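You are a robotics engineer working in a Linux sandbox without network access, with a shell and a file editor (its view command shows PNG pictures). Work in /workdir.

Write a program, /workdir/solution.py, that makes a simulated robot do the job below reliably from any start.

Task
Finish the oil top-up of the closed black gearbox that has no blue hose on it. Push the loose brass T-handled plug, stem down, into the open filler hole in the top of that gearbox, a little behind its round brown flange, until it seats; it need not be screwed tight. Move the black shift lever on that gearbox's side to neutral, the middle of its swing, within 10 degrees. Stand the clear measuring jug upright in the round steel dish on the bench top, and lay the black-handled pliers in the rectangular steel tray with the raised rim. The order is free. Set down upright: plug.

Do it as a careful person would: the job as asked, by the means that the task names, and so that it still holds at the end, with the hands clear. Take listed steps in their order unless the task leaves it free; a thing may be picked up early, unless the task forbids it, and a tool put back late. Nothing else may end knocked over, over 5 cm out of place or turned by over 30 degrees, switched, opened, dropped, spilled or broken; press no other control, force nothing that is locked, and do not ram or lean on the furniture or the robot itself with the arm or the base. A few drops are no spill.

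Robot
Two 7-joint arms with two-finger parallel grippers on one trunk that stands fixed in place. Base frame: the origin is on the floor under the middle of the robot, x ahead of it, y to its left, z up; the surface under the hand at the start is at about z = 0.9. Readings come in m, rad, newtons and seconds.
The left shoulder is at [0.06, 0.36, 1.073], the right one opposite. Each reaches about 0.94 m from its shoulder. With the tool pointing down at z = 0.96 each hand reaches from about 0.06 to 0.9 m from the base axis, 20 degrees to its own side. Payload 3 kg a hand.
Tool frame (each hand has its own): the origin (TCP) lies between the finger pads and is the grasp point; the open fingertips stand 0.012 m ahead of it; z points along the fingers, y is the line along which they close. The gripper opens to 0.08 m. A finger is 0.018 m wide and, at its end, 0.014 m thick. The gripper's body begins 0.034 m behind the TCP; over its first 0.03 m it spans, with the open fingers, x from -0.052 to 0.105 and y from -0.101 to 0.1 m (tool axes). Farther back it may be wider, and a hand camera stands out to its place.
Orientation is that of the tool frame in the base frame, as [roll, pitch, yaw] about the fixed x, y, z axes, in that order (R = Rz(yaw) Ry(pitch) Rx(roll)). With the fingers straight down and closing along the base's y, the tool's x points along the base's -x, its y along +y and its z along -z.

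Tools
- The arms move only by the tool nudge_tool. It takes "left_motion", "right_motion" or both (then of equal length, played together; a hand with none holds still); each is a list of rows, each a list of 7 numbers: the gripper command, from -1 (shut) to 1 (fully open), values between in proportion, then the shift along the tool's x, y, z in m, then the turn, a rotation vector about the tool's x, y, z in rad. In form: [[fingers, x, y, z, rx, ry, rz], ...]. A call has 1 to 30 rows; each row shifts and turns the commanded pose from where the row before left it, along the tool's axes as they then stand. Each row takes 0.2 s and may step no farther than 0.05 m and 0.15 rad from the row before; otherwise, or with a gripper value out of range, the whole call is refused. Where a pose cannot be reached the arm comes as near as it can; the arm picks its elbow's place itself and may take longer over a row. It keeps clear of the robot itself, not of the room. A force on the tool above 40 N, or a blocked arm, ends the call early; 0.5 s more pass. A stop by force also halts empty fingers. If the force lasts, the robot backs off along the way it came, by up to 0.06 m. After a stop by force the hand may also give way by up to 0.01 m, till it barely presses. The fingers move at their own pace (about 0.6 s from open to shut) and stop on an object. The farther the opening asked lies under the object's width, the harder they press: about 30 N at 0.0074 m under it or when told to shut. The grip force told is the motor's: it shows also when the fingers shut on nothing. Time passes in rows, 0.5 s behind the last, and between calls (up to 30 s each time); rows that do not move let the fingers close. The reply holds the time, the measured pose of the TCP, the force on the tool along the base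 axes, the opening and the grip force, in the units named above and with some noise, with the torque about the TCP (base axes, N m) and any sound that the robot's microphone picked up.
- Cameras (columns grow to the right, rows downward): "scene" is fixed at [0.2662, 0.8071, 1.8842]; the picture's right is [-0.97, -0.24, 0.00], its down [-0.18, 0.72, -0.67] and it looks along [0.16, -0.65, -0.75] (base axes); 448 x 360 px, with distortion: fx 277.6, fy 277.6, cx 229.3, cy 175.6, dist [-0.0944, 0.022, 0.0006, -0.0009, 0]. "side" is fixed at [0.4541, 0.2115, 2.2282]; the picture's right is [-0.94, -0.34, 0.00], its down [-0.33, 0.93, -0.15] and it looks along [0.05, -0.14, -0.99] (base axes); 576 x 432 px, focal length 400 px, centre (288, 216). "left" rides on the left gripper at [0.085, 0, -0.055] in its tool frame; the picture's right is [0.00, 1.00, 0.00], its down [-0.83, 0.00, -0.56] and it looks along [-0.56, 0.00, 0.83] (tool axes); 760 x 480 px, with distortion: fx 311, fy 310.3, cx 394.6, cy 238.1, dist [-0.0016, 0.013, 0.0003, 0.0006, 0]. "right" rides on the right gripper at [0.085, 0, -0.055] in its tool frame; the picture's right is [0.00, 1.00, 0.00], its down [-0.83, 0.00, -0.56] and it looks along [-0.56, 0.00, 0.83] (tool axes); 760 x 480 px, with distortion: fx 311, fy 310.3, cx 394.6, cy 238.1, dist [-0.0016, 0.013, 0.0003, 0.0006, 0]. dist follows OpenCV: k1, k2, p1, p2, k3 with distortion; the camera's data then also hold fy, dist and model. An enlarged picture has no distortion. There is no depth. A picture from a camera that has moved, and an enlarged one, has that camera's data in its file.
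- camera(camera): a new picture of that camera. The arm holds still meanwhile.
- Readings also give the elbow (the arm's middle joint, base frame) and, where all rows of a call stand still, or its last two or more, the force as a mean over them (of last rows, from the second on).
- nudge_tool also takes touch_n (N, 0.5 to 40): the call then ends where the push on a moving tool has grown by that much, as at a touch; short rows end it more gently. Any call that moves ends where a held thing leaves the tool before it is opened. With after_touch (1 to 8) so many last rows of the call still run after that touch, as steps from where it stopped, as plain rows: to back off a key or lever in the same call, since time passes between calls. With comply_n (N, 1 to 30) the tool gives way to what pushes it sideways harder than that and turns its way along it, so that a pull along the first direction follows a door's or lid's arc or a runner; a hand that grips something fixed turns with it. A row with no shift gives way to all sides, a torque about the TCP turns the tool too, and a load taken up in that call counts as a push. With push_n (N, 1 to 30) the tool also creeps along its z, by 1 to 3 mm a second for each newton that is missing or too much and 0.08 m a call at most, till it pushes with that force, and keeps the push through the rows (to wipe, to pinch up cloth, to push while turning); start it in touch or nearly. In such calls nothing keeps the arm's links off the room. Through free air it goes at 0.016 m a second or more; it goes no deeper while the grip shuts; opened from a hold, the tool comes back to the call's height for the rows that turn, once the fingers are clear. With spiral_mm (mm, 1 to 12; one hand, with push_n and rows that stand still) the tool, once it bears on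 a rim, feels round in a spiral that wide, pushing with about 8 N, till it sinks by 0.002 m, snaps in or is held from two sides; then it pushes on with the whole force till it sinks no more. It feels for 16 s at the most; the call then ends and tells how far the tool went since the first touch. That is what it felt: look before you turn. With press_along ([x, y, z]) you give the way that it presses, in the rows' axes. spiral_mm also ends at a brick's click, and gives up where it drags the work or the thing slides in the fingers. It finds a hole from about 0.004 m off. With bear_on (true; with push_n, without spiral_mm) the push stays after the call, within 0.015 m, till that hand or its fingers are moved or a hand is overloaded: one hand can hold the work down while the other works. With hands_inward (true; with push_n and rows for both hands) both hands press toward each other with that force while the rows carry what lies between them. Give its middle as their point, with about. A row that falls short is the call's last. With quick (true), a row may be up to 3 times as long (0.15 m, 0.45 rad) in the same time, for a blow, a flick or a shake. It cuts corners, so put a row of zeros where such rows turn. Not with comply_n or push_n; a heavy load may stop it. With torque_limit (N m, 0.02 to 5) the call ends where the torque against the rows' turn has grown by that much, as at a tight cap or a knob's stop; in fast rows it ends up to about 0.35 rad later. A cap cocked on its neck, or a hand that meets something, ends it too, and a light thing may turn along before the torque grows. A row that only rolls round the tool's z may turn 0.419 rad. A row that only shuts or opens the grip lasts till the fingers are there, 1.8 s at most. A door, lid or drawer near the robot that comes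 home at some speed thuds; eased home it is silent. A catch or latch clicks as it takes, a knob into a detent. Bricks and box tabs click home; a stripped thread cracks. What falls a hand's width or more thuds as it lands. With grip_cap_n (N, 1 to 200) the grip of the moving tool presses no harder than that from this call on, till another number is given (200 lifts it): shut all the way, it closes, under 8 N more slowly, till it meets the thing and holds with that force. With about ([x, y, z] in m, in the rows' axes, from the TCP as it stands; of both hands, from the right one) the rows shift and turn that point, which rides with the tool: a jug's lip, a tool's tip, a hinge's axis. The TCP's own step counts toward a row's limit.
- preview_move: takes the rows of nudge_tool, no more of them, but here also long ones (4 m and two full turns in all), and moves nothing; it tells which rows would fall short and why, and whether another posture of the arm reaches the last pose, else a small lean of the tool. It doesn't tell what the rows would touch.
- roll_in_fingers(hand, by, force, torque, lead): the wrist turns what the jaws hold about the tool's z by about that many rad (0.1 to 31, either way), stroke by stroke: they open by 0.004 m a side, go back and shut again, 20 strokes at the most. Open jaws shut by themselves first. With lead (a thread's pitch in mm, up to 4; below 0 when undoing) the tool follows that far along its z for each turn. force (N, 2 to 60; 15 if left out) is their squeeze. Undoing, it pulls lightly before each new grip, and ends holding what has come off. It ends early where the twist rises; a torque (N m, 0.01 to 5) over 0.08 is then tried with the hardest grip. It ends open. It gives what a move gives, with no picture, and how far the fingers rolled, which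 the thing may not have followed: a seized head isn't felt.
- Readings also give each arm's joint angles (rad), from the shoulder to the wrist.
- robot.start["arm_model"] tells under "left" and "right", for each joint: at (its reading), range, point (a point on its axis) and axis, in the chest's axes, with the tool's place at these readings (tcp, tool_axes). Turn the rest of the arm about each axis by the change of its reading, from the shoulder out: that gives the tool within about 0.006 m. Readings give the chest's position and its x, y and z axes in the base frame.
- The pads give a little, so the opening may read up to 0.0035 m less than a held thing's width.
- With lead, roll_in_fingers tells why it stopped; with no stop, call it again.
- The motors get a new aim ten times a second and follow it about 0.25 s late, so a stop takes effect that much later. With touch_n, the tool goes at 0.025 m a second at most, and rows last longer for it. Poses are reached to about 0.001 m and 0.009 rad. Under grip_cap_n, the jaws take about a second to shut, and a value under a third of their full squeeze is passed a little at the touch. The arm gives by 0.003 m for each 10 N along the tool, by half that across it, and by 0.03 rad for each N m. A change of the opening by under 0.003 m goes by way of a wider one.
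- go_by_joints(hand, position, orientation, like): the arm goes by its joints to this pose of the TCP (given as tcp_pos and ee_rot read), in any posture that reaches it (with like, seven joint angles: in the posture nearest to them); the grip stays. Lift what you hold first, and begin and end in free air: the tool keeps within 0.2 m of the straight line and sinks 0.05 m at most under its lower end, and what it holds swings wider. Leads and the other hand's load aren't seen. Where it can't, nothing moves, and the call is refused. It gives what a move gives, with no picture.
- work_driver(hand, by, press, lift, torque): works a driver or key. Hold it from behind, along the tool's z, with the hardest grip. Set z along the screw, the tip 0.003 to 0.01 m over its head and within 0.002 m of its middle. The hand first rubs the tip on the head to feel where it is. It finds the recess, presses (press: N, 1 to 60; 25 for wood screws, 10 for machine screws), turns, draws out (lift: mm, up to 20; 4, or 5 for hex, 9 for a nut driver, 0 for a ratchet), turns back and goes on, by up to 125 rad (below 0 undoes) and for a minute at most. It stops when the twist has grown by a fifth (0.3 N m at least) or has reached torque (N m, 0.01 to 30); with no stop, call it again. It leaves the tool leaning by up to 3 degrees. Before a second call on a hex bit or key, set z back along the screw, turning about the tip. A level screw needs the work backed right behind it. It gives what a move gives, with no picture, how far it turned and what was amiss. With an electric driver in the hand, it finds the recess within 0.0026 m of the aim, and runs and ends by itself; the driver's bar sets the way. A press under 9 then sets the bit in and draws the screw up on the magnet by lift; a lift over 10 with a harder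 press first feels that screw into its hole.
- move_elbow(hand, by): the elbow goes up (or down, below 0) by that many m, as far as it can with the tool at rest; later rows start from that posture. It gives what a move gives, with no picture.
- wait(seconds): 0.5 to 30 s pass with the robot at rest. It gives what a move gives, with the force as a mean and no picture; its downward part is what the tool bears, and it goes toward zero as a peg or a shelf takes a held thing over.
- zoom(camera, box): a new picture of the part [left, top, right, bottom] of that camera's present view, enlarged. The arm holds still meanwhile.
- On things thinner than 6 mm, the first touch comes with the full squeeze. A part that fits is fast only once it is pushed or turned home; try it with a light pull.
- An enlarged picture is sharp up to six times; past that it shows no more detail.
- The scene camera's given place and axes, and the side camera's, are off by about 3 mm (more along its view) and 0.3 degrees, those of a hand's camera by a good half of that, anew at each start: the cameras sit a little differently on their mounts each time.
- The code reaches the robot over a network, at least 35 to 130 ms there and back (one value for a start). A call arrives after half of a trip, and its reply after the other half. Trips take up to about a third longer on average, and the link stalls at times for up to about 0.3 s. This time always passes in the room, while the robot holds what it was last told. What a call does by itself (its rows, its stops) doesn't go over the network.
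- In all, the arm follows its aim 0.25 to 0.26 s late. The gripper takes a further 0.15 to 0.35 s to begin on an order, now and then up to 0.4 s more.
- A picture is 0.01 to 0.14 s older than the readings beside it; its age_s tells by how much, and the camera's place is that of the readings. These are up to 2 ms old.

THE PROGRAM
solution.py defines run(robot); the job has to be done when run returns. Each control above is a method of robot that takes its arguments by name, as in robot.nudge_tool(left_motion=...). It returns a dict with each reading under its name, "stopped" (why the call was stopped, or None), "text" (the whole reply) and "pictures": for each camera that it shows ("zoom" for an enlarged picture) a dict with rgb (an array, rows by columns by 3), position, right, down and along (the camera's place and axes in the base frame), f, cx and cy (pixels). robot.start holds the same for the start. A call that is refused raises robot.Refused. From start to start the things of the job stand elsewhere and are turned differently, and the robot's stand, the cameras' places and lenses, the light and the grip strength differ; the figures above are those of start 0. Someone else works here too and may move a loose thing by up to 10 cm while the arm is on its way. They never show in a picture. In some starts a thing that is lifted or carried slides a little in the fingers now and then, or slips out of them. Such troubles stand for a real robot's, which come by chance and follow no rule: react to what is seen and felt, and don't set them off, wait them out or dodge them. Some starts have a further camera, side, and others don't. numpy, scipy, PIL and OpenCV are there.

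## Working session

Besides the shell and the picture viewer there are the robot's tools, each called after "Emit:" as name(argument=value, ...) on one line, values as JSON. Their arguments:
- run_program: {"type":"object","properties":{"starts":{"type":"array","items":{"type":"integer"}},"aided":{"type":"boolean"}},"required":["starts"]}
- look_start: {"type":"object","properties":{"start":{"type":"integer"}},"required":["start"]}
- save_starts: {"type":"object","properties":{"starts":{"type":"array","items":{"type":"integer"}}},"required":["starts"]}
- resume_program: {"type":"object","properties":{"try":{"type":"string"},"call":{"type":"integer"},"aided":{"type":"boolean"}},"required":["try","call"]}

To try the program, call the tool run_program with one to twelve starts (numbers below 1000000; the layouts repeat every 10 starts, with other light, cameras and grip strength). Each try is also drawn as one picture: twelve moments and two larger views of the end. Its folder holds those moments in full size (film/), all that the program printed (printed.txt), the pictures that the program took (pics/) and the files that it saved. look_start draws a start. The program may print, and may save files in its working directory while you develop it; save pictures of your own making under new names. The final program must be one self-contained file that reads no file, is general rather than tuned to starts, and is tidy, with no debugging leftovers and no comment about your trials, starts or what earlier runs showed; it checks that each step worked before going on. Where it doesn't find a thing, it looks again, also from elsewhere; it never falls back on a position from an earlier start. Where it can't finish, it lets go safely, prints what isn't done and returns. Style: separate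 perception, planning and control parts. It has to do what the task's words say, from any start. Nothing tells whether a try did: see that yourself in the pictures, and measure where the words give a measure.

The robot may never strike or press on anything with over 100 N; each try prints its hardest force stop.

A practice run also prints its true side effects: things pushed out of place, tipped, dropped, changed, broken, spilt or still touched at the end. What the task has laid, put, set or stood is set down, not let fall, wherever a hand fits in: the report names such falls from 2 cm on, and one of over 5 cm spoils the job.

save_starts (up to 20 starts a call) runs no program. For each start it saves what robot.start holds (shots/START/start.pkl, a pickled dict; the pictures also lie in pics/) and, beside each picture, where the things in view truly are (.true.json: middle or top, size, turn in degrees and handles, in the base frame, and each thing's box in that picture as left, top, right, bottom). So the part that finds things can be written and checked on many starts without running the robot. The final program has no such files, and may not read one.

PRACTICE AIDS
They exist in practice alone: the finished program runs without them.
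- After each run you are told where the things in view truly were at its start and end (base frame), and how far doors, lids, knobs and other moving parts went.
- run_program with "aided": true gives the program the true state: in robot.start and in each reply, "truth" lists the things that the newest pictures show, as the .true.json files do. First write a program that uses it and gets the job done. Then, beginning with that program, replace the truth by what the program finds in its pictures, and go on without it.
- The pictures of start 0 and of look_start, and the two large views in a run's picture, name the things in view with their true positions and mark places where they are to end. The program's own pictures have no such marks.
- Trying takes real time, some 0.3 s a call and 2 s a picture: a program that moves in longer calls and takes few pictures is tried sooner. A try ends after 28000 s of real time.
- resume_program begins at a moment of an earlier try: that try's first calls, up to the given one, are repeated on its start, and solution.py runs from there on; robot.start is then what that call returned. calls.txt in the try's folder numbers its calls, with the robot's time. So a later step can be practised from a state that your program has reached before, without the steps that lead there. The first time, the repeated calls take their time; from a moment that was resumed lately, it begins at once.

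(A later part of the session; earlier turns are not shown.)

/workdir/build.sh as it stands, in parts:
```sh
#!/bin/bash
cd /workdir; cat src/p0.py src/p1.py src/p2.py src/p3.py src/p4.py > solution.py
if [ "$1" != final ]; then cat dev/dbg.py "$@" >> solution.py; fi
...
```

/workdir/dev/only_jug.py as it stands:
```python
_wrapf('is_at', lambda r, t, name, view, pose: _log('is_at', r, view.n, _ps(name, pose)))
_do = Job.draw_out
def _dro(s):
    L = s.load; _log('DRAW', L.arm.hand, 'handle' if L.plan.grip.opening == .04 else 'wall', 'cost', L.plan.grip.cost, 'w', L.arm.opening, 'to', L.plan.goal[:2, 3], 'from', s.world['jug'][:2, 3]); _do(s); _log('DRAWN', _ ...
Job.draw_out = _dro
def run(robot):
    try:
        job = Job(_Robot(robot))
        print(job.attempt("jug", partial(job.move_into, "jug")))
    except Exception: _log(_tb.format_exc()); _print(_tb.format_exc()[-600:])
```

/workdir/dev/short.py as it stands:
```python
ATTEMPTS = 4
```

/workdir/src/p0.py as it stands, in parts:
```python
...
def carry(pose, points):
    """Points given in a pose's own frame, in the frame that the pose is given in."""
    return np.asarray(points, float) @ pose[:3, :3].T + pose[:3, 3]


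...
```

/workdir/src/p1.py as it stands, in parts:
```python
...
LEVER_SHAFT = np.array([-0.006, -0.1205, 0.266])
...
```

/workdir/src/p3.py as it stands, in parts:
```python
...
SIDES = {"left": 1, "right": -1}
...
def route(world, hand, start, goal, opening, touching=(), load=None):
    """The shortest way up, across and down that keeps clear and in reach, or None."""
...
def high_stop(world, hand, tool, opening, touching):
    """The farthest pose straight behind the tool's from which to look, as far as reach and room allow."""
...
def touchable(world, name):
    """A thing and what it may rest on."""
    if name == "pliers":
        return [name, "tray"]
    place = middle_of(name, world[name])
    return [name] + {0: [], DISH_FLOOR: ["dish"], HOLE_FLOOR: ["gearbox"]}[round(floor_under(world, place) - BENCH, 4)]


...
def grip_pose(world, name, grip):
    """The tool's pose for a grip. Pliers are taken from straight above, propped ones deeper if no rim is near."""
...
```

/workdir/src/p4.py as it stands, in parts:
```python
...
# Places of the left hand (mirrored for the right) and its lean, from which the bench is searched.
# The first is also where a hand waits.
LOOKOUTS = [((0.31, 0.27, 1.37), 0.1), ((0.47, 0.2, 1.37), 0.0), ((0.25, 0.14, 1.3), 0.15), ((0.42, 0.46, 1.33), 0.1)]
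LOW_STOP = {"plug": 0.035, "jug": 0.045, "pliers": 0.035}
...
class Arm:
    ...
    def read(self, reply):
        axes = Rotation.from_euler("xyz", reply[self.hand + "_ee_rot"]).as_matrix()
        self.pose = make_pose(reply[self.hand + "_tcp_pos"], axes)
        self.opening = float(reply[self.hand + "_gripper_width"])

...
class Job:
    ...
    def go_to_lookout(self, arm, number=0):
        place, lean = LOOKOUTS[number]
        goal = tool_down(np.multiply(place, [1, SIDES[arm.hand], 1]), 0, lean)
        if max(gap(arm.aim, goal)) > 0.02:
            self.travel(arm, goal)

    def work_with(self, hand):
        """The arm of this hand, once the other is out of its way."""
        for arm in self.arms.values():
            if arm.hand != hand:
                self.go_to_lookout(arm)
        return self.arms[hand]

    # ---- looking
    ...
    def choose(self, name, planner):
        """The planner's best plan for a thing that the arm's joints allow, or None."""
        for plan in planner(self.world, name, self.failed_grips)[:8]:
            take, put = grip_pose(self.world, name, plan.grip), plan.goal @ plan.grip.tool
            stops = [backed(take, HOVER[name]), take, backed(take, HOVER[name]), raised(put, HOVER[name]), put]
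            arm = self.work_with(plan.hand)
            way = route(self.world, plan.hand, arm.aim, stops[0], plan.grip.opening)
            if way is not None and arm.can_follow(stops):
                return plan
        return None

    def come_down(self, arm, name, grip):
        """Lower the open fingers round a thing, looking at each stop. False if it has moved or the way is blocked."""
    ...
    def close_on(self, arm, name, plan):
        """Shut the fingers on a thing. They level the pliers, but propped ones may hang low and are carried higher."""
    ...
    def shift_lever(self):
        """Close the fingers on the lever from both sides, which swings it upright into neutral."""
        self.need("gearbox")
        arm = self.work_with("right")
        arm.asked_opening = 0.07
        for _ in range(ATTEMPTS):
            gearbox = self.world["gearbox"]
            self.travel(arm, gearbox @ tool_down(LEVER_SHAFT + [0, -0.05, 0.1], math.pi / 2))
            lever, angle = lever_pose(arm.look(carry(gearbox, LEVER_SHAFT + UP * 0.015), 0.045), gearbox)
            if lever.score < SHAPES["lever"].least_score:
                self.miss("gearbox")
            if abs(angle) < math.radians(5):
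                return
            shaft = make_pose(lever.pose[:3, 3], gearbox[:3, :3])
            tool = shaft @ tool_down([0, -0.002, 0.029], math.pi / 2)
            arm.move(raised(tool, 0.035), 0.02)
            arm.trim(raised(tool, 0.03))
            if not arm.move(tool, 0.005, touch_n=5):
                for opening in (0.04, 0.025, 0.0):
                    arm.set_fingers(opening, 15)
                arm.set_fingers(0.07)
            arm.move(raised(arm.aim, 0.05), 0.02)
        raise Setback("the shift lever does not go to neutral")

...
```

Emit:
run_program(starts=[0,3,4,7,8,9], aided=true)

```text
start 0: the program ran to its end; ended at 368 s after 278 calls; force stops 0; side effects: none; picture: runs/044_start0/film.png
truly, at the start (base frame, m): oil filler plug middle [0.44, 0.15, 0.918], turned -90.0 degrees; bolted gearbox middle [0.686, 0.03, 1.065], turned 90.0 degrees; bolted shift lever middle [0.615, -0.068, 1.171], turned to 31.9 degrees (shut -32.0, open 32.0); measuring jug middle [0.402, -0.18, 0.972], turned -129.0 degrees; parts dish top [0.611, -0.368, 0.914], turned -177.0 degrees; circlip pliers middle [0.572, 0.369, 0.905], turned -90.0 degrees; drying tray top [0.4, 0.416, 0.901], turned 94.0 degrees; inner mounting bolt middle [0.7, -0.157, 1.148], turned to 0.0 degrees (shut 0.0, open 14283.0); bolted output coupling middle [0.52, 0.01, 1.112], turned to 0.0 degrees (shut 0.0, open 360.0); bolt shank middle [0.7, -0.12, 1.148], slid to 0.0 (shut 0.0, open 0.063); bolt shank middle [0.7, 0.206, 1.149], slid to 0.0 (shut 0.0, open 0.042); outer mounting bolt middle [0.7, 0.233, 1.149], turned to 0.0 degrees (shut 0.0, open 9474.0)
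truly, at the end (base frame, m): oil filler plug middle [0.44, 0.15, 0.918], turned -90.0 degrees; bolted gearbox middle [0.686, 0.03, 1.065], turned 90.0 degrees; bolted shift lever middle [0.615, -0.068, 1.171], turned to 31.9 degrees (shut -32.0, open 32.0); measuring jug middle [0.601, -0.378, 0.986], turned -139.0 degrees; parts dish top [0.611, -0.368, 0.914], turned -177.0 degrees; circlip pliers middle [0.572, 0.369, 0.905], turned -90.0 degrees; drying tray top [0.4, 0.416, 0.901], turned 94.0 degrees; inner mounting bolt middle [0.7, -0.157, 1.148], turned to 0.0 degrees (shut 0.0, open 14283.0); steel parts dish middle [0.611, -0.368, 0.921], turned -177.0 degrees; bolt shank middle [0.7, -0.12, 1.148], slid to 0.0 (shut 0.0, open 0.063); steel tongs middle [0.415, -0.486, 0.908], turned -90.0 degrees; bolted output coupling middle [0.52, 0.01, 1.112], turned to 0.0 degrees (shut 0.0, open 360.0); bolted input shaft middle [0.846, 0.01, 1.112], turned to 0.0 degrees (shut 0.0, open 360.0); outer mounting bolt middle [0.7, 0.233, 1.149], turned to 0.0 degrees (shut 0.0, open 9474.0)
truly, parts that move: bolted shift lever turns from -32 (shut) to 32 (open) degrees: 31.9 at the start, 31.9 to 31.9 on the way, 31.9 at the end; inner mounting bolt turns from 0 (shut) to 14283 (open) degrees: 0 at the start, 0 to 0 on the way, 0 at the end; bolted output coupling turns from 0 (shut) to 360 (open) degrees: 0 at the start, 0 to 0 on the way, 0 at the end; bolt shank slides from 0 (shut) to 63 (open) mm: 0 at the start, 0 to 0 on the way, 0 at the end; bolt shank slides from 0 (shut) to 42 (open) mm: 0 at the start, 0 to 0 on the way, 0 at the end; outer mounting bolt turns from 0 (shut) to 9474 (open) degrees: 0 at the start, 0 to 0 on the way, 0 at the end; spanners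 drawer slides from 0 (shut) to 400 (open) mm: 0 at the start, 0 to 0 on the way, 0 at the end; bearings drawer slides from 0 (shut) to 400 (open) mm: 0 at the start, 0 to 0 on the way, 0 at the end
round 0 handle [-0.144 -0.024] -143 True
round 1 wall [-0.177 -0.154] 17 True
round 2 wall [-0.184 -0.113] -11 True

start 3: the program ran to its end; ended at 355 s after 266 calls; force stops 0; side effects: none; picture: runs/044_start3/film.png
truly, at the start (base frame, m): oil filler plug middle [0.44, 0.0, 0.918], turned -90.0 degrees; bolted gearbox middle [0.686, -0.12, 1.065], turned 90.0 degrees; bolted shift lever middle [0.615, -0.217, 1.171], turned to 31.9 degrees (shut -32.0, open 32.0); measuring jug middle [0.372, -0.318, 0.972], turned 71.0 degrees; parts dish top [0.623, -0.459, 0.914], turned -153.0 degrees; circlip pliers middle [0.571, 0.219, 0.905], turned -90.0 degrees; drying tray top [0.42, 0.194, 0.901], turned -83.0 degrees; bolted output coupling middle [0.52, -0.14, 1.112], turned to 0.0 degrees (shut 0.0, open 360.0); bolt shank middle [0.7, -0.27, 1.148], slid to 0.0 (shut 0.0, open 0.063); inner mounting bolt middle [0.7, -0.307, 1.148], turned to 0.0 degrees (shut 0.0, open 14283.0)
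truly, at the end (base frame, m): oil filler plug middle [0.44, 0.0, 0.918], turned -90.0 degrees; bolted gearbox middle [0.686, -0.12, 1.065], turned 90.0 degrees; bolted shift lever middle [0.615, -0.217, 1.171], turned to 31.9 degrees (shut -32.0, open 32.0); measuring jug middle [0.609, -0.468, 0.986], turned -137.0 degrees; parts dish top [0.623, -0.459, 0.914], turned -153.0 degrees; circlip pliers middle [0.571, 0.219, 0.905], turned -90.0 degrees; drying tray top [0.42, 0.194, 0.901], turned -83.0 degrees; inner mounting bolt middle [0.7, -0.307, 1.148], turned to 0.0 degrees (shut 0.0, open 14283.0); bolt shank middle [0.7, -0.27, 1.148], slid to 0.0 (shut 0.0, open 0.063); steel parts dish middle [0.623, -0.459, 0.921], turned -153.0 degrees; bolted output coupling middle [0.52, -0.14, 1.112], turned to 0.0 degrees (shut 0.0, open 360.0); steel tongs middle [0.416, -0.636, 0.908], turned -90.0 degrees; bolted input shaft middle [0.846, -0.14, 1.112], turned to 0.0 degrees (shut 0.0, open 360.0); heater dial middle [0.505, -0.768, 0.936], turned to 0.0 degrees (shut 0.0, open 90.0); spanners drawer middle [0.46, -0.3, 0.74], slid to 0.0 (shut 0.0, open 0.4)
truly, parts that move: bolted shift lever turns from -32 (shut) to 32 (open) degrees: 31.9 at the start, 31.9 to 31.9 on the way, 31.9 at the end; bolted output coupling turns from 0 (shut) to 360 (open) degrees: 0 at the start, 0 to 0 on the way, 0 at the end; bolt shank slides from 0 (shut) to 63 (open) mm: 0 at the start, 0 to 0 on the way, 0 at the end; inner mounting bolt turns from 0 (shut) to 14283 (open) degrees: 0 at the start, 0 to 0 on the way, 0 at the end; spanners drawer slides from 0 (shut) to 400 (open) mm: 0 at the start, 0 to 0 on the way, 0 at the end; bearings drawer slides from 0 (shut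) to 400 (open) mm: 0 at the start, 0 to 0 on the way, 0 at the end; bolt shank slides from 0 (shut) to 42 (open) mm: 0 at the start, 0 to 0 on the way, 0 at the end; outer mounting bolt turns from 0 (shut) to 9474 (open) degrees: 0 at the start, 0 to 0 on the way, 0 at the end
round 0 handle [-0.161 -0.07 ] -179 True
round 1 handle [-0.163 -0.067] -98 True
round 2 wall [-0.169 -0.074] -83 True

start 4: the program ran to its end; ended at 320 s after 228 calls; force stops 0; side effects: none; picture: runs/044_start4/film.png
truly, at the start (base frame, m): oil filler plug middle [0.39, 0.15, 0.918], turned -90.0 degrees; bolted gearbox middle [0.636, 0.03, 1.065], turned 90.0 degrees; bolted shift lever middle [0.565, -0.068, 1.171], turned to 31.9 degrees (shut -32.0, open 32.0); measuring jug middle [0.291, -0.18, 0.972], turned -3.0 degrees; parts dish top [0.549, -0.299, 0.914], turned 85.0 degrees; circlip pliers middle [0.522, 0.369, 0.905], turned -90.0 degrees; drying tray top [0.347, 0.283, 0.901], turned -176.0 degrees; inner mounting bolt middle [0.65, -0.157, 1.148], turned to 0.0 degrees (shut 0.0, open 14283.0); bolt shank middle [0.65, -0.12, 1.148], slid to 0.0 (shut 0.0, open 0.063); bolted output coupling middle [0.47, 0.01, 1.112], turned to 0.0 degrees (shut 0.0, open 360.0)
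truly, at the end (base frame, m): oil filler plug middle [0.39, 0.15, 0.918], turned -90.0 degrees; bolted gearbox middle [0.636, 0.03, 1.065], turned 90.0 degrees; bolted shift lever middle [0.565, -0.068, 1.171], turned to 31.9 degrees (shut -32.0, open 32.0); measuring jug middle [0.539, -0.309, 0.986], turned -137.0 degrees; parts dish top [0.549, -0.299, 0.914], turned 85.0 degrees; circlip pliers middle [0.522, 0.369, 0.905], turned -90.0 degrees; drying tray top [0.347, 0.283, 0.901], turned -176.0 degrees; inner mounting bolt middle [0.65, -0.157, 1.148], turned to 0.0 degrees (shut 0.0, open 14283.0); bolt shank middle [0.65, -0.12, 1.148], slid to 0.0 (shut 0.0, open 0.063); steel parts dish middle [0.549, -0.299, 0.921], turned 85.0 degrees; bolted output coupling middle [0.47, 0.01, 1.112], turned to 0.0 degrees (shut 0.0, open 360.0); steel tongs middle [0.365, -0.486, 0.908], turned -90.0 degrees; bolted input shaft middle [0.796, 0.01, 1.112], turned to 0.0 degrees (shut 0.0, open 360.0); outer mounting bolt middle [0.65, 0.233, 1.149], turned to 0.0 degrees (shut 0.0, open 9474.0); bolt shank middle [0.65, 0.207, 1.149], slid to 0.0 (shut 0.0, open 0.042); heater dial middle [0.455, -0.618, 0.936], turned to 0.0 degrees (shut 0.0, open 90.0)
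truly, parts that move: bolted shift lever turns from -32 (shut) to 32 (open) degrees: 31.9 at the start, 31.9 to 31.9 on the way, 31.9 at the end; inner mounting bolt turns from 0 (shut) to 14283 (open) degrees: 0 at the start, 0 to 0 on the way, 0 at the end; bolt shank slides from 0 (shut) to 63 (open) mm: 0 at the start, 0 to 0 on the way, 0 at the end; bolted output coupling turns from 0 (shut) to 360 (open) degrees: 0 at the start, 0 to 0 on the way, 0 at the end; outer mounting bolt turns from 0 (shut) to 9474 (open) degrees: 0 at the start, 0 to 0 on the way, 0 at the end; bolt shank slides from 0 (shut) to 42 (open) mm: 0 at the start, 0 to 0 on the way, 0 at the end; spanners drawer slides from 0 (shut) to 400 (open) mm: 0 at the start, 0 to 0 on the way, 0 at the end; bearings drawer slides from 0 (shut) to 400 (open) mm: 0 at the start, 0 to 0 on the way, 0 at the end
round 0 wall [-0.18  -0.021] 176 True
round 1 handle [-0.155 -0.1  ] -145 True
setup no free way for the left hand
round 2 handle [-0.214 -0.005] -110 True

start 7: the program ran to its end; ended at 346 s after 262 calls; force stops 0; side effects: none; picture: runs/044_start7/film.png
truly, at the start (base frame, m): oil filler plug middle [0.44, 0.0, 0.918], turned -90.0 degrees; bolted gearbox middle [0.686, -0.12, 1.065], turned 90.0 degrees; bolted shift lever middle [0.615, -0.218, 1.171], turned to 31.9 degrees (shut -32.0, open 32.0); measuring jug middle [0.444, -0.181, 0.972], turned -77.0 degrees; parts dish top [0.651, -0.411, 0.914], turned 127.0 degrees; circlip pliers middle [0.572, 0.219, 0.905], turned -90.0 degrees; drying tray top [0.383, 0.43, 0.901], turned 116.0 degrees; bolted output coupling middle [0.52, -0.14, 1.112], turned to 0.0 degrees (shut 0.0, open 360.0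); bolt shank middle [0.7, -0.27, 1.148], slid to 0.0 (shut 0.0, open 0.063); inner mounting bolt middle [0.7, -0.307, 1.148], turned to 0.0 degrees (shut 0.0, open 14283.0)
truly, at the end (base frame, m): oil filler plug middle [0.44, 0.0, 0.918], turned -90.0 degrees; bolted gearbox middle [0.686, -0.12, 1.065], turned 90.0 degrees; bolted shift lever middle [0.615, -0.218, 1.171], turned to 31.9 degrees (shut -32.0, open 32.0); measuring jug middle [0.645, -0.411, 0.986], turned -152.0 degrees; parts dish top [0.651, -0.411, 0.914], turned 127.0 degrees; circlip pliers middle [0.572, 0.219, 0.905], turned -90.0 degrees; drying tray top [0.383, 0.43, 0.901], turned 116.0 degrees; inner mounting bolt middle [0.7, -0.307, 1.148], turned to 0.0 degrees (shut 0.0, open 14283.0); bolt shank middle [0.7, -0.27, 1.148], slid to 0.0 (shut 0.0, open 0.063); bolted output coupling middle [0.52, -0.14, 1.112], turned to 0.0 degrees (shut 0.0, open 360.0); steel parts dish middle [0.651, -0.411, 0.921], turned 127.0 degrees; bolted input shaft middle [0.846, -0.14, 1.112], turned to 0.0 degrees (shut 0.0, open 360.0); steel tongs middle [0.415, -0.636, 0.908], turned -90.0 degrees; bolt shank middle [0.7, 0.056, 1.149], slid to 0.0 (shut 0.0, open 0.042); spanners drawer middle [0.459, -0.3, 0.74], slid to 0.0 (shut 0.0, open 0.4); outer mounting bolt middle [0.7, 0.083, 1.149], turned to 0.0 degrees (shut 0.0, open 9474.0)
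truly, parts that move: bolted shift lever turns from -32 (shut) to 32 (open) degrees: 31.9 at the start, 31.9 to 31.9 on the way, 31.9 at the end; bolted output coupling turns from 0 (shut) to 360 (open) degrees: 0 at the start, 0 to 0 on the way, 0 at the end; bolt shank slides from 0 (shut) to 63 (open) mm: 0 at the start, 0 to 0 on the way, 0 at the end; inner mounting bolt turns from 0 (shut) to 14283 (open) degrees: 0 at the start, 0 to 0 on the way, 0 at the end; bolt shank slides from 0 (shut) to 42 (open) mm: 0 at the start, 0 to 0 on the way, 0 at the end; spanners drawer slides from 0 (shut) to 400 (open) mm: 0 at the start, 0 to 0 on the way, 0 at the end; outer mounting bolt turns from 0 (shut) to 9474 (open) degrees: 0 at the start, 0 to 0 on the way, 0 at the end; bolted input shaft turns from 0 (shut) to 360 (open) degrees: 0 at the start, 0 to 0 on the way, 0 at the end
round 0 wall [-0.146 -0.164] -171 True
round 1 wall [-0.178 -0.04 ] 18 True
round 2 handle [-0.163 -0.06 ] -146 True

start 8: the program ran to its end; ended at 412 s after 289 calls; force stops 0; side effects: none; picture: runs/044_start8/film.png
truly, at the start (base frame, m): oil filler plug middle [0.39, 0.2, 0.918], turned -90.0 degrees; bolted gearbox middle [0.636, 0.08, 1.065], turned 90.0 degrees; bolted shift lever middle [0.565, -0.017, 1.171], turned to 31.9 degrees (shut -32.0, open 32.0); measuring jug middle [0.318, -0.184, 0.972], turned 169.0 degrees; parts dish top [0.622, -0.226, 0.914], turned 16.0 degrees; circlip pliers middle [0.521, 0.419, 0.905], turned -90.0 degrees; drying tray top [0.318, 0.469, 0.901], turned 172.0 degrees; bolt shank middle [0.65, 0.257, 1.149], slid to 0.0 (shut 0.0, open 0.042); outer mounting bolt middle [0.65, 0.283, 1.149],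 turned to 0.0 degrees (shut 0.0, open 9474.0); bolted output coupling middle [0.47, 0.06, 1.112], turned to 0.0 degrees (shut 0.0, open 360.0); clutch spring middle [0.812, 0.347, 1.189], turned -82.0 degrees; clutch spring middle [0.815, 0.325, 1.165], turned -82.0 degrees; clutch spring middle [0.799, 0.437, 1.195], turned -82.0 degrees; clutch spring middle [0.817, 0.315, 1.142], turned -82.0 degrees; clutch spring middle [0.796, 0.463, 1.174], turned -82.0 degrees; clutch spring middle [0.794, 0.476, 1.15], turned -82.0 degrees
truly, at the end (base frame, m): oil filler plug middle [0.39, 0.2, 0.918], turned -90.0 degrees; bolted gearbox middle [0.636, 0.08, 1.065], turned 90.0 degrees; bolted shift lever middle [0.565, -0.017, 1.171], turned to 31.9 degrees (shut -32.0, open 32.0); measuring jug middle [0.608, -0.235, 0.986], turned -142.0 degrees; parts dish top [0.622, -0.226, 0.914], turned 16.0 degrees; circlip pliers middle [0.521, 0.419, 0.905], turned -90.0 degrees; drying tray top [0.318, 0.469, 0.901], turned 172.0 degrees; inner mounting bolt middle [0.65, -0.107, 1.148], turned to 0.0 degrees (shut 0.0, open 14283.0); bolt shank middle [0.65, -0.07, 1.148], slid to 0.0 (shut 0.0, open 0.063); steel parts dish middle [0.622, -0.226, 0.921], turned 16.0 degrees; bolted output coupling middle [0.47, 0.06, 1.112], turned to 0.0 degrees (shut 0.0, open 360.0); bolted input shaft middle [0.796, 0.06, 1.112], turned to 0.0 degrees (shut 0.0, open 360.0); steel tongs middle [0.366, -0.436, 0.908], turned -90.0 degrees; bolt shank middle [0.65, 0.257, 1.149], slid to 0.0 (shut 0.0, open 0.042); spanners drawer middle [0.41, -0.1, 0.74], slid to 0.0 (shut 0.0, open 0.4)
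truly, parts that move: bolted shift lever turns from -32 (shut) to 32 (open) degrees: 31.9 at the start, 31.9 to 31.9 on the way, 31.9 at the end; bolt shank slides from 0 (shut) to 42 (open) mm: 0 at the start, 0 to 0 on the way, 0 at the end; outer mounting bolt turns from 0 (shut) to 9474 (open) degrees: 0 at the start, 0 to 0 on the way, 0 at the end; bolted output coupling turns from 0 (shut) to 360 (open) degrees: 0 at the start, 0 to 0 on the way, 0 at the end; inner mounting bolt turns from 0 (shut) to 14283 (open) degrees: 0 at the start, 0 to 0 on the way, 0 at the end; bolt shank slides from 0 (shut) to 63 (open) mm: 0 at the start, 0 to 0 on the way, 0 at the end; spanners drawer slides from 0 (shut) to 400 (open) mm: 0 at the start, 0 to 0 on the way, 0 at the end; bearings drawer slides from 0 (shut) to 400 (open) mm: 0 at the start, 0 to 0 on the way, 0 at the end
round 0 wall [-0.181 -0.103] -2 True
jug: the right arm fell short
round 1 handle [-0.147  0.008] -132 True
round 2 handle [-0.146 -0.017] -131 True

start 9: the program ran to its end; ended at 385 s after 290 calls; force stops 0; side effects: none; picture: runs/044_start9/film.png
truly, at the start (base frame, m): oil filler plug middle [0.44, 0.2, 0.918], turned -90.0 degrees; bolted gearbox middle [0.686, 0.08, 1.065], turned 90.0 degrees; bolted shift lever middle [0.615, -0.018, 1.171], turned to 31.9 degrees (shut -32.0, open 32.0); measuring jug middle [0.386, -0.092, 0.972], turned 137.0 degrees; parts dish top [0.6, -0.23, 0.914], turned -80.0 degrees; circlip pliers middle [0.572, 0.419, 0.905], turned -90.0 degrees; drying tray top [0.38, 0.454, 0.901], turned 28.0 degrees; bolted output coupling middle [0.52, 0.06, 1.112], turned to 0.0 degrees (shut 0.0, open 360.0)
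truly, at the end (base frame, m): oil filler plug middle [0.44, 0.2, 0.918], turned -90.0 degrees; bolted gearbox middle [0.686, 0.08, 1.065], turned 90.0 degrees; bolted shift lever middle [0.615, -0.018, 1.171], turned to 31.9 degrees (shut -32.0, open 32.0); measuring jug middle [0.596, -0.229, 0.986], turned -156.0 degrees; parts dish top [0.6, -0.23, 0.914], turned -80.0 degrees; circlip pliers middle [0.572, 0.419, 0.905], turned -90.0 degrees; drying tray top [0.38, 0.454, 0.901], turned 28.0 degrees; inner mounting bolt middle [0.7, -0.107, 1.148], turned to 0.0 degrees (shut 0.0, open 14283.0); bolt shank middle [0.7, -0.07, 1.148], slid to 0.0 (shut 0.0, open 0.063); bolted output coupling middle [0.52, 0.06, 1.112], turned to 0.0 degrees (shut 0.0, open 360.0); steel parts dish middle [0.6, -0.23, 0.921], turned -80.0 degrees; bolted input shaft middle [0.846, 0.06, 1.112], turned to 0.0 degrees (shut 0.0, open 360.0); steel tongs middle [0.415, -0.436, 0.908], turned -90.0 degrees; outer mounting bolt middle [0.7, 0.283, 1.149], turned to 0.0 degrees (shut 0.0, open 9474.0); bolt shank middle [0.7, 0.256, 1.149], slid to 0.0 (shut 0.0, open 0.042)
truly, parts that move: bolted shift lever turns from -32 (shut) to 32 (open) degrees: 31.9 at the start, 31.9 to 31.9 on the way, 31.9 at the end; bolted output coupling turns from 0 (shut) to 360 (open) degrees: 0 at the start, 0 to 0 on the way, 0 at the end; outer mounting bolt turns from 0 (shut) to 9474 (open) degrees: 0 at the start, 0 to 0 on the way, 0 at the end; bolt shank slides from 0 (shut) to 42 (open) mm: 0 at the start, 0 to 0 on the way, 0 at the end; inner mounting bolt turns from 0 (shut) to 14283 (open) degrees: 0 at the start, 0 to 0 on the way, 0 at the end; bolt shank slides from 0 (shut) to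 63 (open) mm: 0 at the start, 0 to 0 on the way, 0 at the end; heater dial turns from 0 (shut) to 90 (open) degrees: 0 at the start, 0 to 0 on the way, 0 at the end; pliers handle turns from 0 (shut) to 14 (open) degrees: -0 at the start, -0 to -0 on the way, -0 at the end
round 0 handle [-0.155 -0.119] 163 True
round 1 wall [-0.178 -0.109] -156 True
round 2 handle [-0.16   0.012] -162 True
```

```bash
cd /workdir; grep -v "  fit\|sight" runs/044_start4/log.txt | grep -B14 -A6 "no free way" | cut -c1-200; echo; grep -v "  fit\|sight" runs/044_start8/log.txt | grep -B14 -A12 "fell short" | cut -c1-260; echo; grep -h "is_at False\|STOP stopped\|preview" runs/044_*/log.txt | cut -c1-200; echo; grep -h -A5 "DRAW " runs/044_*/log.txt | grep -c STOP
```

```text
[184 257.6]    mv r 1  [ 0.512  -0.2524  1.0811] w 0.0499 j7 -0.323  
[185 261.2]    mv r 15 {'touch_n': 3} [ 0.5135 -0.2553  1.0366] w 0.0499 j7 -0.325  
[186 261.2] is_at True 186 jug (0.5504,-0.3005,0.9140) y-145 t0 err[ 1.1 -0.2  0. ] 3
[187 262.6]    mv r 1 {'grip_cap_n': 200} [ 0.5135 -0.2552  1.0367] w 0.0038 j7 -0.326  
[188 264.2]    mv r 5  [ 0.5109 -0.252   1.091 ] w 0.0038 j7 -0.326  
[189 265.8]    mv r 5  [ 0.4111 -0.2517  1.1109] w 0.0038 j7 -0.229  
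[190 269.4]    mv r 15  [0.2983 0.0556 1.0897] w 0.0038 j7 -0.269  
[191 270.1]    mv r 1  [0.299  0.0555 1.0758] w 0.0038 j7 -0.265  
[192 272.5]    mv r 9 {'touch_n': 3} [0.2981 0.0557 1.0327] w 0.0038 j7 -0.246  
[193 274.7]    mv r 13 {'touch_n': 3} [0.2992 0.0553 1.0225] w 0.0038 j7 -0.243 STOP touch 
[194 276.3]    mv r 1 {'grip_cap_n': 200} [0.2983 0.0557 1.0225] w 0.0504 j7 -0.243  
[195 277.6]    mv r 4  [0.2948 0.0559 1.067 ] w 0.0504 j7 -0.258  
[196 278.6]    mv r 2  [0.2897 0.0571 1.1326] w 0.0504 j7 -0.271  
[198 282.2]    mv r 12  [ 0.3085 -0.2718  1.3701] w 0.0504 j7 0.38  
[199 282.2] PRINT setup no free way for the left hand
[200 284.3]    mv r 1 {'grip_cap_n': 200} [ 0.309  -0.2708  1.3701] w 0.0802 j7 0.382  
[202 284.3] LIES 2 {'name': 'measuring jug', 'centre': [0.348, 0.028, 0.972], 'size': [0.173, 0.12, 0.145], 'yaw': -110.0, 'tilt': 0, 'foot_top_z': [0.9, 1.045], 'handles': [[0.32, -0.048, 0.98]]}
[207 284.3] plans_to_goal jug 13 [('r', 2.54, 75), ('r', 2.72, 89), ('r', 2.87, 61), ('r', 2.92, 104)] 0.2s
[209 294.0]    mv r 12  [0.289  0.0586 1.1328] w 0.0501 j7 -0.241  
[211 297.0]    mv r 4  [0.295  0.0572 1.0669] w 0.0501 j7 -0.213  
[212 297.0] is_at True 212 jug (0.3546,0.0412,0.9000) y-110 t0 err[ 1.6 -0.4  0. ] -0

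[156 230.9]    mv l 16 {'touch_n': 3} [0.3559 0.0357 1.023 ] w 0.0398 j7 -1.237  
[157 230.9] is_at True 157 jug (0.4173,0.1046,0.9000) y-132 t0 err[-2.4 -0.2  0. ] -0
[158 232.3]    mv l 1 {'grip_cap_n': 200} [0.3558 0.0356 1.0231] w 0.0219 j7 -1.237  
[158 232.3] DRAW left handle cost 1.3 w 0.0219 to [0.3549 0.1018] from [0.4173 0.1046]
[159 233.1]    mv l 1 {'touch_n': 5} [0.3558 0.0356 1.0231] w 0.0219 j7 -1.237  
[160 236.3]    mv l 13 {'touch_n': 5} [0.2944 0.0337 1.0245] w 0.0219 j7 -1.178  
[161 237.1]    mv l 1 {'touch_n': 5} [0.2937 0.0333 1.0231] w 0.0219 j7 -1.171  
[162 238.3]    mv l 1 {'grip_cap_n': 200} [0.2937 0.0333 1.023 ] w 0.0401 j7 -1.171  
[163 239.7]    mv l 4  [0.2844 0.0224 1.0652] w 0.0401 j7 -1.187  
[164 240.7]    mv l 2  [0.273  0.0093 1.1292] w 0.0401 j7 -1.204  
[165 240.7] DRAWN {'name': 'measuring jug', 'centre': [0.348, 0.092, 0.972], 'size': [0.173, 0.12, 0.145], 'yaw': -133.0, 'tilt': 0, 'foot_top_z': [0.9, 1.045], 'handles': [[0.293, 0.033, 0.98]]}
[165 240.7] plans_to_goal jug 21 [('r', 3.0, 50), ('r', 3.16, 64), ('r', 3.34, 79), ('r', 3.53, 13)] 0.3s
[166 246.3]    mv l 20  [0.3115 0.2677 1.3695] w 0.0401 j7 0.22  
[168 249.6]    mv r 12  [0.3038 0.115  1.1486] w 0.05 j7 0.318  ['right hand out of reach, approached as far as the arm can: row 12 (row 12: the arm would meet the other arm; short by 0.032 m and 0.052 rad)']
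[168 249.6] PRINT jug: the right arm fell short
[169 250.8]    mv r 1 {'grip_cap_n': 200} [0.3039 0.1152 1.1485] w 0.0649 j7 0.318  
[170 251.6]    mv r 10 {'touch_n': 8} [0.3039 0.1152 1.1485] w 0.0649 j7 0.318  ['right hand out of reach, approached as far as the arm can: row 1 (row 1: the arm would meet the other arm; short by 0.003 m and 0.0 rad)']
[171 254.8]    mv r 12  [ 0.3114 -0.2677  1.3682] w 0.0649 j7 0.592  
[172 256.0]    mv r 1 {'grip_cap_n': 200} [ 0.3111 -0.2674  1.3684] w 0.0801 j7 0.592  
[173 257.2]    mv l 1 {'grip_cap_n': 200} [0.3112 0.2678 1.3695] w 0.0798 j7 0.218  
[179 257.2] plans_to_goal jug 19 [('r', 3.01, 52), ('r', 3.17, 67), ('r', 3.35, 81), ('r', 3.54, 38)] 0.3s
[181 267.2]    mv r 12  [0.3048 0.1163 1.1466] w 0.0501 j7 0.283  ['right hand out of reach, approached as far as the arm can: row 12 (row 12: the arm would meet the other arm; short by 0.032 m and 0.07 rad)']
[183 269.7]    mv r 5  [0.3078 0.1356 1.0655] w 0.0501 j7 0.265  
[184 269.7] is_at True 184 jug (0.3548,0.1013,0.9000) y-132 t0 err[-3.1 -1.3  0. ] 1
[185 271.0]    mv r 1  [0.308  0.1387 1.068 ] w 0.0501 j7 0.267  
[186 271.8]    mv r 1  [0.3064 0.1404 1.0668] w 0.0501 j7 0.271  
[187 275.5]    mv r 15 {'touch_n': 3} [0.3093 0.1385 1.0216] w 0.0501 j7 0.272  

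[ 45  67.6] is_at False 45 jug (0.4241,0.0145,0.9005) y-143 t0 err[22.5 47.8  0.5] -0
[ 39  64.6] is_at False 39 jug (0.4121,-0.1761,0.9000) y-178 t0 err[-36.4  85.7   0. ] 1
[140 189.4] is_at False 140 jug (0.3974,-0.0089,0.9000) y-156 t0 err[-49.9  25.4   0. ] 1

0
```

```bash
cd /workdir; python - <<'EOF'
p='src/p4.py'; s=open(p).read()
def rep(a,b):
    global s
    assert s.count(a)==1,(a,s.count(a)); s=s.replace(a,b)
rep('''# The first is also where a hand waits.
''','''# A hand waits at the first, or at the last while the other hand works on its side.
''')
rep('''    def work_with(self, hand):
        """The arm of this hand, once the other is out of its way."""
        for arm in self.arms.values():
            if arm.hand != hand:
                self.go_to_lookout(arm)
        return self.arms[hand]
''','''    def work_with(self, hand, place):
        """The arm of this hand, once the other is out of its way to this place."""
        for arm in self.arms.values():
            if arm.hand != hand:
                self.go_to_lookout(arm, -1 if SIDES[arm.hand] * place[1] > 0.05 else 0)
        return self.arms[hand]
''')
rep('''            arm = self.work_with(plan.hand)
            way = route(self.world, plan.hand, arm.aim, stops[0], plan.grip.opening)
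''','''            arm = self.work_with(plan.hand, self.world[name][:3, 3])
            first = high_stop(self.world, plan.hand, take, plan.grip.opening, touchable(self.world, name))
            way = route(self.world, plan.hand, arm.aim, first, max(arm.opening, plan.grip.opening))
''')
rep('''            arm = self.work_with(plan.hand)
            if self.come_down(arm, name, plan.grip):
                self.close_on(arm, name, plan)
                return planner
''','''            arm, tool = self.arms[plan.hand], grip_pose(self.world, name, plan.grip)
            try:
                arrived = self.come_down(arm, name, plan.grip)
            except Setback:
                self.failed_grips.append(tool)
                raise
            if arrived:
                self.close_on(arm, name, plan)
                return planner
''')
rep('''        arm = self.work_with("right")
''','''        arm = self.work_with("right", carry(self.world["gearbox"], LEVER_SHAFT))
''')
rep('''        """The planner's best plan for a thing that the arm's joints allow, or None."""''','''        """The planner's best plan for a thing that the arm's joints allow, or None. The other arm has made way."""''')
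open(p,'w').write(s)
EOF
sed -i 's/+ 2)$/+ 3)/' dev/under.py; grep -n "default_rng" dev/under.py; ./build.sh dev/only_jug.py dev/under.py dev/short.py
```

```text
4:        job = Job(_Robot(robot)); rng = np.random.default_rng(int(1e4 * robot.start['left_tcp_pos'][0]) + 3)
```

Emit:
run_program(starts=[12,15,18,17], aided=true)

```text
start 12: the program ran to its end; ended at 403 s after 284 calls; force stops 0; side effects: none; picture: runs/045_start12/film.png
truly, at the start (base frame, m): oil filler plug middle [0.44, 0.2, 0.918], turned -90.0 degrees; bolted gearbox middle [0.686, 0.08, 1.065], turned 90.0 degrees; bolted shift lever middle [0.615, -0.018, 1.171], turned to 31.9 degrees (shut -32.0, open 32.0); measuring jug middle [0.35, -0.194, 0.972], turned -8.0 degrees; parts dish top [0.672, -0.245, 0.914], turned 101.0 degrees; circlip pliers middle [0.572, 0.419, 0.905], turned -90.0 degrees; drying tray top [0.373, 0.48, 0.901], turned -7.0 degrees; bolted output coupling middle [0.52, 0.06, 1.112], turned to 0.0 degrees (shut 0.0, open 360.0); inner mounting bolt middle [0.7, -0.107, 1.148], turned to 0.0 degrees (shut 0.0, open 14283.0); bolt shank middle [0.7, -0.07, 1.148], slid to 0.0 (shut 0.0, open 0.063)
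truly, at the end (base frame, m): oil filler plug middle [0.44, 0.2, 0.918], turned -90.0 degrees; bolted gearbox middle [0.686, 0.08, 1.065], turned 90.0 degrees; bolted shift lever middle [0.615, -0.018, 1.171], turned to 31.9 degrees (shut -32.0, open 32.0); measuring jug middle [0.658, -0.242, 0.986], turned 168.0 degrees; parts dish top [0.672, -0.245, 0.914], turned 101.0 degrees; circlip pliers middle [0.572, 0.419, 0.905], turned -90.0 degrees; drying tray top [0.373, 0.48, 0.901], turned -7.0 degrees; inner mounting bolt middle [0.7, -0.107, 1.148], turned to 0.0 degrees (shut 0.0, open 14283.0); gauge needle middle [0.68, -0.51, 1.032], turned to 26.9 degrees (shut 0.0, open 270.0); bolt shank middle [0.7, -0.07, 1.148], slid to 0.0 (shut 0.0, open 0.063); steel parts dish middle [0.672, -0.245, 0.921], turned 101.0 degrees; steel tongs middle [0.415, -0.436, 0.908], turned -90.0 degrees; heater dial middle [0.505, -0.568, 0.936], turned to 0.0 degrees (shut 0.0, open 90.0); outer mounting bolt middle [0.7, 0.283, 1.149], turned to 0.0 degrees (shut 0.0, open 9474.0); bolted output coupling middle [0.52, 0.06, 1.112], turned to 0.2 degrees (shut 0.0, open 360.0); bolt shank middle [0.7, 0.256, 1.149], slid to 0.0 (shut 0.0, open 0.042)
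truly, parts that move: bolted shift lever turns from -32 (shut) to 32 (open) degrees: 31.9 at the start, 31.9 to 31.9 on the way, 31.9 at the end; bolted output coupling turns from 0 (shut) to 360 (open) degrees: 0 at the start, 0 to 0.2 on the way, 0.2 at the end; inner mounting bolt turns from 0 (shut) to 14283 (open) degrees: 0 at the start, 0 to 0 on the way, 0 at the end; bolt shank slides from 0 (shut) to 63 (open) mm: 0 at the start, 0 to 0 on the way, 0 at the end; bolt shank slides from 0 (shut) to 42 (open) mm: 0 at the start, 0 to 0 on the way, 0 at the end; outer mounting bolt turns from 0 (shut) to 9474 (open) degrees: 0 at the start, 0 to 0 on the way, 0 at the end; spanners drawer slides from 0 (shut) to 400 (open) mm: 0 at the start, 0 to 0 on the way, 0 at the end; bearings drawer slides from 0 (shut) to 400 (open) mm: 0 at the start, 0 to 0 on the way, 0 at the end
round 0 handle [-0.169  0.026] 131 True
round 1 handle [-0.148 -0.019] -127 True
round 2 handle [-0.159 -0.035] 163 True

start 15: the program ran to its end; ended at 395 s after 290 calls; force stops 0; side effects: none; picture: runs/045_start15/film.png
truly, at the start (base frame, m): oil filler plug middle [0.44, 0.2, 0.918], turned -90.0 degrees; bolted gearbox middle [0.686, 0.08, 1.065], turned 90.0 degrees; bolted shift lever middle [0.615, -0.017, 1.171], turned to 31.9 degrees (shut -32.0, open 32.0); measuring jug middle [0.44, -0.122, 0.972], turned 98.0 degrees; parts dish top [0.665, -0.194, 0.914], turned -163.0 degrees; circlip pliers middle [0.571, 0.419, 0.905], turned -90.0 degrees; drying tray top [0.41, 0.505, 0.901], turned 96.0 degrees; bolted output coupling middle [0.52, 0.06, 1.112], turned to 0.0 degrees (shut 0.0, open 360.0); bolt shank middle [0.7, -0.07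, 1.148], slid to 0.0 (shut 0.0, open 0.063); inner mounting bolt middle [0.7, -0.107, 1.148], turned to 0.0 degrees (shut 0.0, open 14283.0)
truly, at the end (base frame, m): oil filler plug middle [0.44, 0.2, 0.918], turned -90.0 degrees; bolted gearbox middle [0.686, 0.08, 1.065], turned 90.0 degrees; bolted shift lever middle [0.615, -0.017, 1.171], turned to 31.9 degrees (shut -32.0, open 32.0); measuring jug middle [0.655, -0.183, 0.986], turned 135.0 degrees; parts dish top [0.665, -0.194, 0.914], turned -163.0 degrees; circlip pliers middle [0.571, 0.419, 0.905], turned -90.0 degrees; drying tray top [0.41, 0.505, 0.901], turned 96.0 degrees; inner mounting bolt middle [0.7, -0.107, 1.148], turned to 0.0 degrees (shut 0.0, open 14283.0); bolt shank middle [0.7, -0.07, 1.148], slid to 0.0 (shut 0.0, open 0.063); steel parts dish middle [0.665, -0.194, 0.921], turned -163.0 degrees; bolted output coupling middle [0.52, 0.06, 1.112], turned to 0.0 degrees (shut 0.0, open 360.0); steel tongs middle [0.416, -0.436, 0.908], turned -90.0 degrees; bolted input shaft middle [0.846, 0.06, 1.112], turned to 0.0 degrees (shut 0.0, open 360.0); outer mounting bolt middle [0.7, 0.283, 1.149], turned to 0.0 degrees (shut 0.0, open 9474.0); bolt shank middle [0.7, 0.257, 1.149], slid to 0.0 (shut 0.0, open 0.042); heater dial middle [0.505, -0.568, 0.936], turned to 0.0 degrees (shut 0.0, open 90.0)
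truly, parts that move: bolted shift lever turns from -32 (shut) to 32 (open) degrees: 31.9 at the start, 31.9 to 31.9 on the way, 31.9 at the end; bolted output coupling turns from 0 (shut) to 360 (open) degrees: 0 at the start, 0 to 0 on the way, 0 at the end; bolt shank slides from 0 (shut) to 63 (open) mm: 0 at the start, 0 to 0 on the way, 0 at the end; inner mounting bolt turns from 0 (shut) to 14283 (open) degrees: 0 at the start, 0 to 0 on the way, 0 at the end; bolt shank slides from 0 (shut) to 42 (open) mm: 0 at the start, 0 to 0 on the way, 0 at the end; outer mounting bolt turns from 0 (shut) to 9474 (open) degrees: 0 at the start, 0 to 0 on the way, 0 at the end; spanners drawer slides from 0 (shut) to 400 (open) mm: 0 at the start, 0 to 0 on the way, 0 at the end; bearings drawer slides from 0 (shut) to 400 (open) mm: 0 at the start, 0 to 0 on the way, 0 at the end
round 0 handle [-0.162 -0.033] 149 True
round 1 handle [-0.154 -0.107] 140 True
round 2 handle [-0.158 -0.019] 132 True

start 18: the program ran to its end; ended at 302 s after 213 calls; force stops 0; side effects: none; picture: runs/045_start18/film.png
truly, at the start (base frame, m): oil filler plug middle [0.39, 0.2, 0.918], turned -90.0 degrees; bolted gearbox middle [0.636, 0.08, 1.065], turned 90.0 degrees; bolted shift lever middle [0.565, -0.018, 1.171], turned to 31.9 degrees (shut -32.0, open 32.0); measuring jug middle [0.318, -0.184, 0.972], turned 169.0 degrees; parts dish top [0.622, -0.226, 0.914], turned 16.0 degrees; circlip pliers middle [0.522, 0.419, 0.905], turned -90.0 degrees; drying tray top [0.318, 0.469, 0.901], turned 172.0 degrees; bolted output coupling middle [0.47, 0.06, 1.112], turned to 0.0 degrees (shut 0.0, open 360.0); bolt shank middle [0.65, -0.07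, 1.148], slid to 0.0 (shut 0.0, open 0.063); inner mounting bolt middle [0.65, -0.107, 1.148], turned to 0.0 degrees (shut 0.0, open 14283.0)
truly, at the end (base frame, m): oil filler plug middle [0.39, 0.2, 0.918], turned -90.0 degrees; bolted gearbox middle [0.636, 0.08, 1.065], turned 90.0 degrees; bolted shift lever middle [0.565, -0.018, 1.171], turned to 31.9 degrees (shut -32.0, open 32.0); measuring jug middle [0.322, 0.076, 0.972], turned -13.0 degrees; parts dish top [0.622, -0.226, 0.914], turned 16.0 degrees; circlip pliers middle [0.522, 0.419, 0.905], turned -90.0 degrees; drying tray top [0.318, 0.469, 0.901], turned 172.0 degrees; bolted output coupling middle [0.47, 0.06, 1.112], turned to 0.0 degrees (shut 0.0, open 360.0); bolt shank middle [0.65, 0.257, 1.149], slid to 0.0 (shut 0.0, open 0.042); outer mounting bolt middle [0.65, 0.283, 1.149], turned to 0.0 degrees (shut 0.0, open 9474.0); cap nut middle [0.593, 0.298, 0.904], turned -90.0 degrees; washer middle [0.59, 0.312, 0.901], turned -90.0 degrees; bolt shank middle [0.65, -0.07, 1.148], slid to 0.0 (shut 0.0, open 0.063); breather middle [0.592, 0.333, 0.907], turned 37.0 degrees; nut middle [0.606, 0.309, 0.903], turned -80.0 degrees; drying tray middle [0.318, 0.469, 0.909], turned 172.0 degrees
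truly, parts that move: bolted shift lever turns from -32 (shut) to 32 (open) degrees: 31.9 at the start, 31.9 to 31.9 on the way, 31.9 at the end; bolted output coupling turns from 0 (shut) to 360 (open) degrees: 0 at the start, 0 to 0 on the way, 0 at the end; bolt shank slides from 0 (shut) to 63 (open) mm: 0 at the start, 0 to 0 on the way, 0 at the end; inner mounting bolt turns from 0 (shut) to 14283 (open) degrees: 0 at the start, 0 to 0 on the way, 0 at the end; outer mounting bolt turns from 0 (shut) to 9474 (open) degrees: 0 at the start, 0 to 0 on the way, 0 at the end; bolt shank slides from 0 (shut) to 42 (open) mm: 0 at the start, 0 to 0 on the way, 0 at the end; bolted input shaft turns from 0 (shut) to 360 (open) degrees: 0 at the start, 0 to 0 on the way, 0 at the end; heater dial turns from 0 (shut) to 90 (open) degrees: 0 at the start, 0 to 0 on the way, 0 at the end
round 0 handle [-0.165  0.005] 132 True
round 1 handle [-0.156 -0.063] 171 True
setup the right arm fell short
s['jug'].clear(); job.look_out(0)
                                                                                     ~~~~~~~~~~~~^^^
  File "solution.py", line 1143, in look_out
    self.go_to_lookout(arm, number)
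    ~~~~~~~~~~~~~~~~~~^^^^^^^^^^^^^
  File "solution.py", line 1129, in go_to_lookout
    self.travel(arm, goal)
    ~~~~~~~~~~~^^^^^^^^^^^
  File "solution.py", line 1123, in travel
    arm.move(pose, 0.04, 0.13)
    ~~~~~~~~^^^^^^^^^^^^^^^^^^
  File "solution.py", line 1029, in move
    raise Setback(f"the {self.hand} arm fell short")
<run_path>.Setback: the right arm fell short

start 17: the program ran to its end; ended at 377 s after 270 calls; force stops 0; side effects: none; picture: runs/045_start17/film.png
truly, at the start (base frame, m): oil filler plug middle [0.44, 0.0, 0.918], turned -90.0 degrees; bolted gearbox middle [0.686, -0.12, 1.065], turned 90.0 degrees; bolted shift lever middle [0.615, -0.217, 1.171], turned to 31.9 degrees (shut -32.0, open 32.0); measuring jug middle [0.444, -0.181, 0.972], turned -77.0 degrees; parts dish top [0.651, -0.411, 0.914], turned 127.0 degrees; circlip pliers middle [0.571, 0.219, 0.905], turned -90.0 degrees; drying tray top [0.383, 0.43, 0.901], turned 116.0 degrees; bolted output coupling middle [0.52, -0.14, 1.112], turned to 0.0 degrees (shut 0.0, open 360.0); bolt shank middle [0.7, -0.27, 1.148], slid to 0.0 (shut 0.0, open 0.063); inner mounting bolt middle [0.7, -0.307, 1.148], turned to 0.0 degrees (shut 0.0, open 14283.0)
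truly, at the end (base frame, m): oil filler plug middle [0.44, 0.0, 0.918], turned -90.0 degrees; bolted gearbox middle [0.686, -0.12, 1.065], turned 90.0 degrees; bolted shift lever middle [0.615, -0.217, 1.171], turned to 31.9 degrees (shut -32.0, open 32.0); measuring jug middle [0.637, -0.422, 0.986], turned -146.0 degrees; parts dish top [0.651, -0.411, 0.914], turned 127.0 degrees; circlip pliers middle [0.571, 0.219, 0.905], turned -90.0 degrees; drying tray top [0.383, 0.43, 0.901], turned 116.0 degrees; inner mounting bolt middle [0.7, -0.307, 1.148], turned to 0.0 degrees (shut 0.0, open 14283.0); bolt shank middle [0.7, -0.27, 1.148], slid to -0.0 (shut 0.0, open 0.063); steel parts dish middle [0.651, -0.411, 0.921], turned 127.0 degrees; bolted output coupling middle [0.52, -0.14, 1.112], turned to 0.0 degrees (shut 0.0, open 360.0); bolted input shaft middle [0.846, -0.14, 1.112], turned to 0.0 degrees (shut 0.0, open 360.0); steel tongs middle [0.416, -0.636, 0.908], turned -90.0 degrees; yellow cord connector middle [1.024, -0.381, 0.921], turned 0.0 degrees
truly, parts that move: bolted shift lever turns from -32 (shut) to 32 (open) degrees: 31.9 at the start, 31.9 to 31.9 on the way, 31.9 at the end; bolted output coupling turns from 0 (shut) to 360 (open) degrees: 0 at the start, 0 to 0 on the way, 0 at the end; bolt shank slides from 0 (shut) to 63 (open) mm: 0 at the start, 0 to 0 on the way, -0 at the end; inner mounting bolt turns from 0 (shut) to 14283 (open) degrees: 0 at the start, 0 to 0 on the way, 0 at the end; bolt shank slides from 0 (shut) to 42 (open) mm: 0 at the start, 0 to 0 on the way, 0 at the end; spanners drawer slides from 0 (shut) to 400 (open) mm: 0 at the start, 0 to 0 on the way, 0 at the end; outer mounting bolt turns from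 0 (shut) to 9474 (open) degrees: 0 at the start, 0 to 0 on the way, 0 at the end; pliers handle turns from 0 (shut) to 14 (open) degrees: -0 at the start, -0 to -0 on the way, -0 at the end
round 0 handle [-0.165 -0.017] -163 True
round 1 wall [-0.172 -0.052] 55 True
round 2 handle [-0.157 -0.103] -148 True
```

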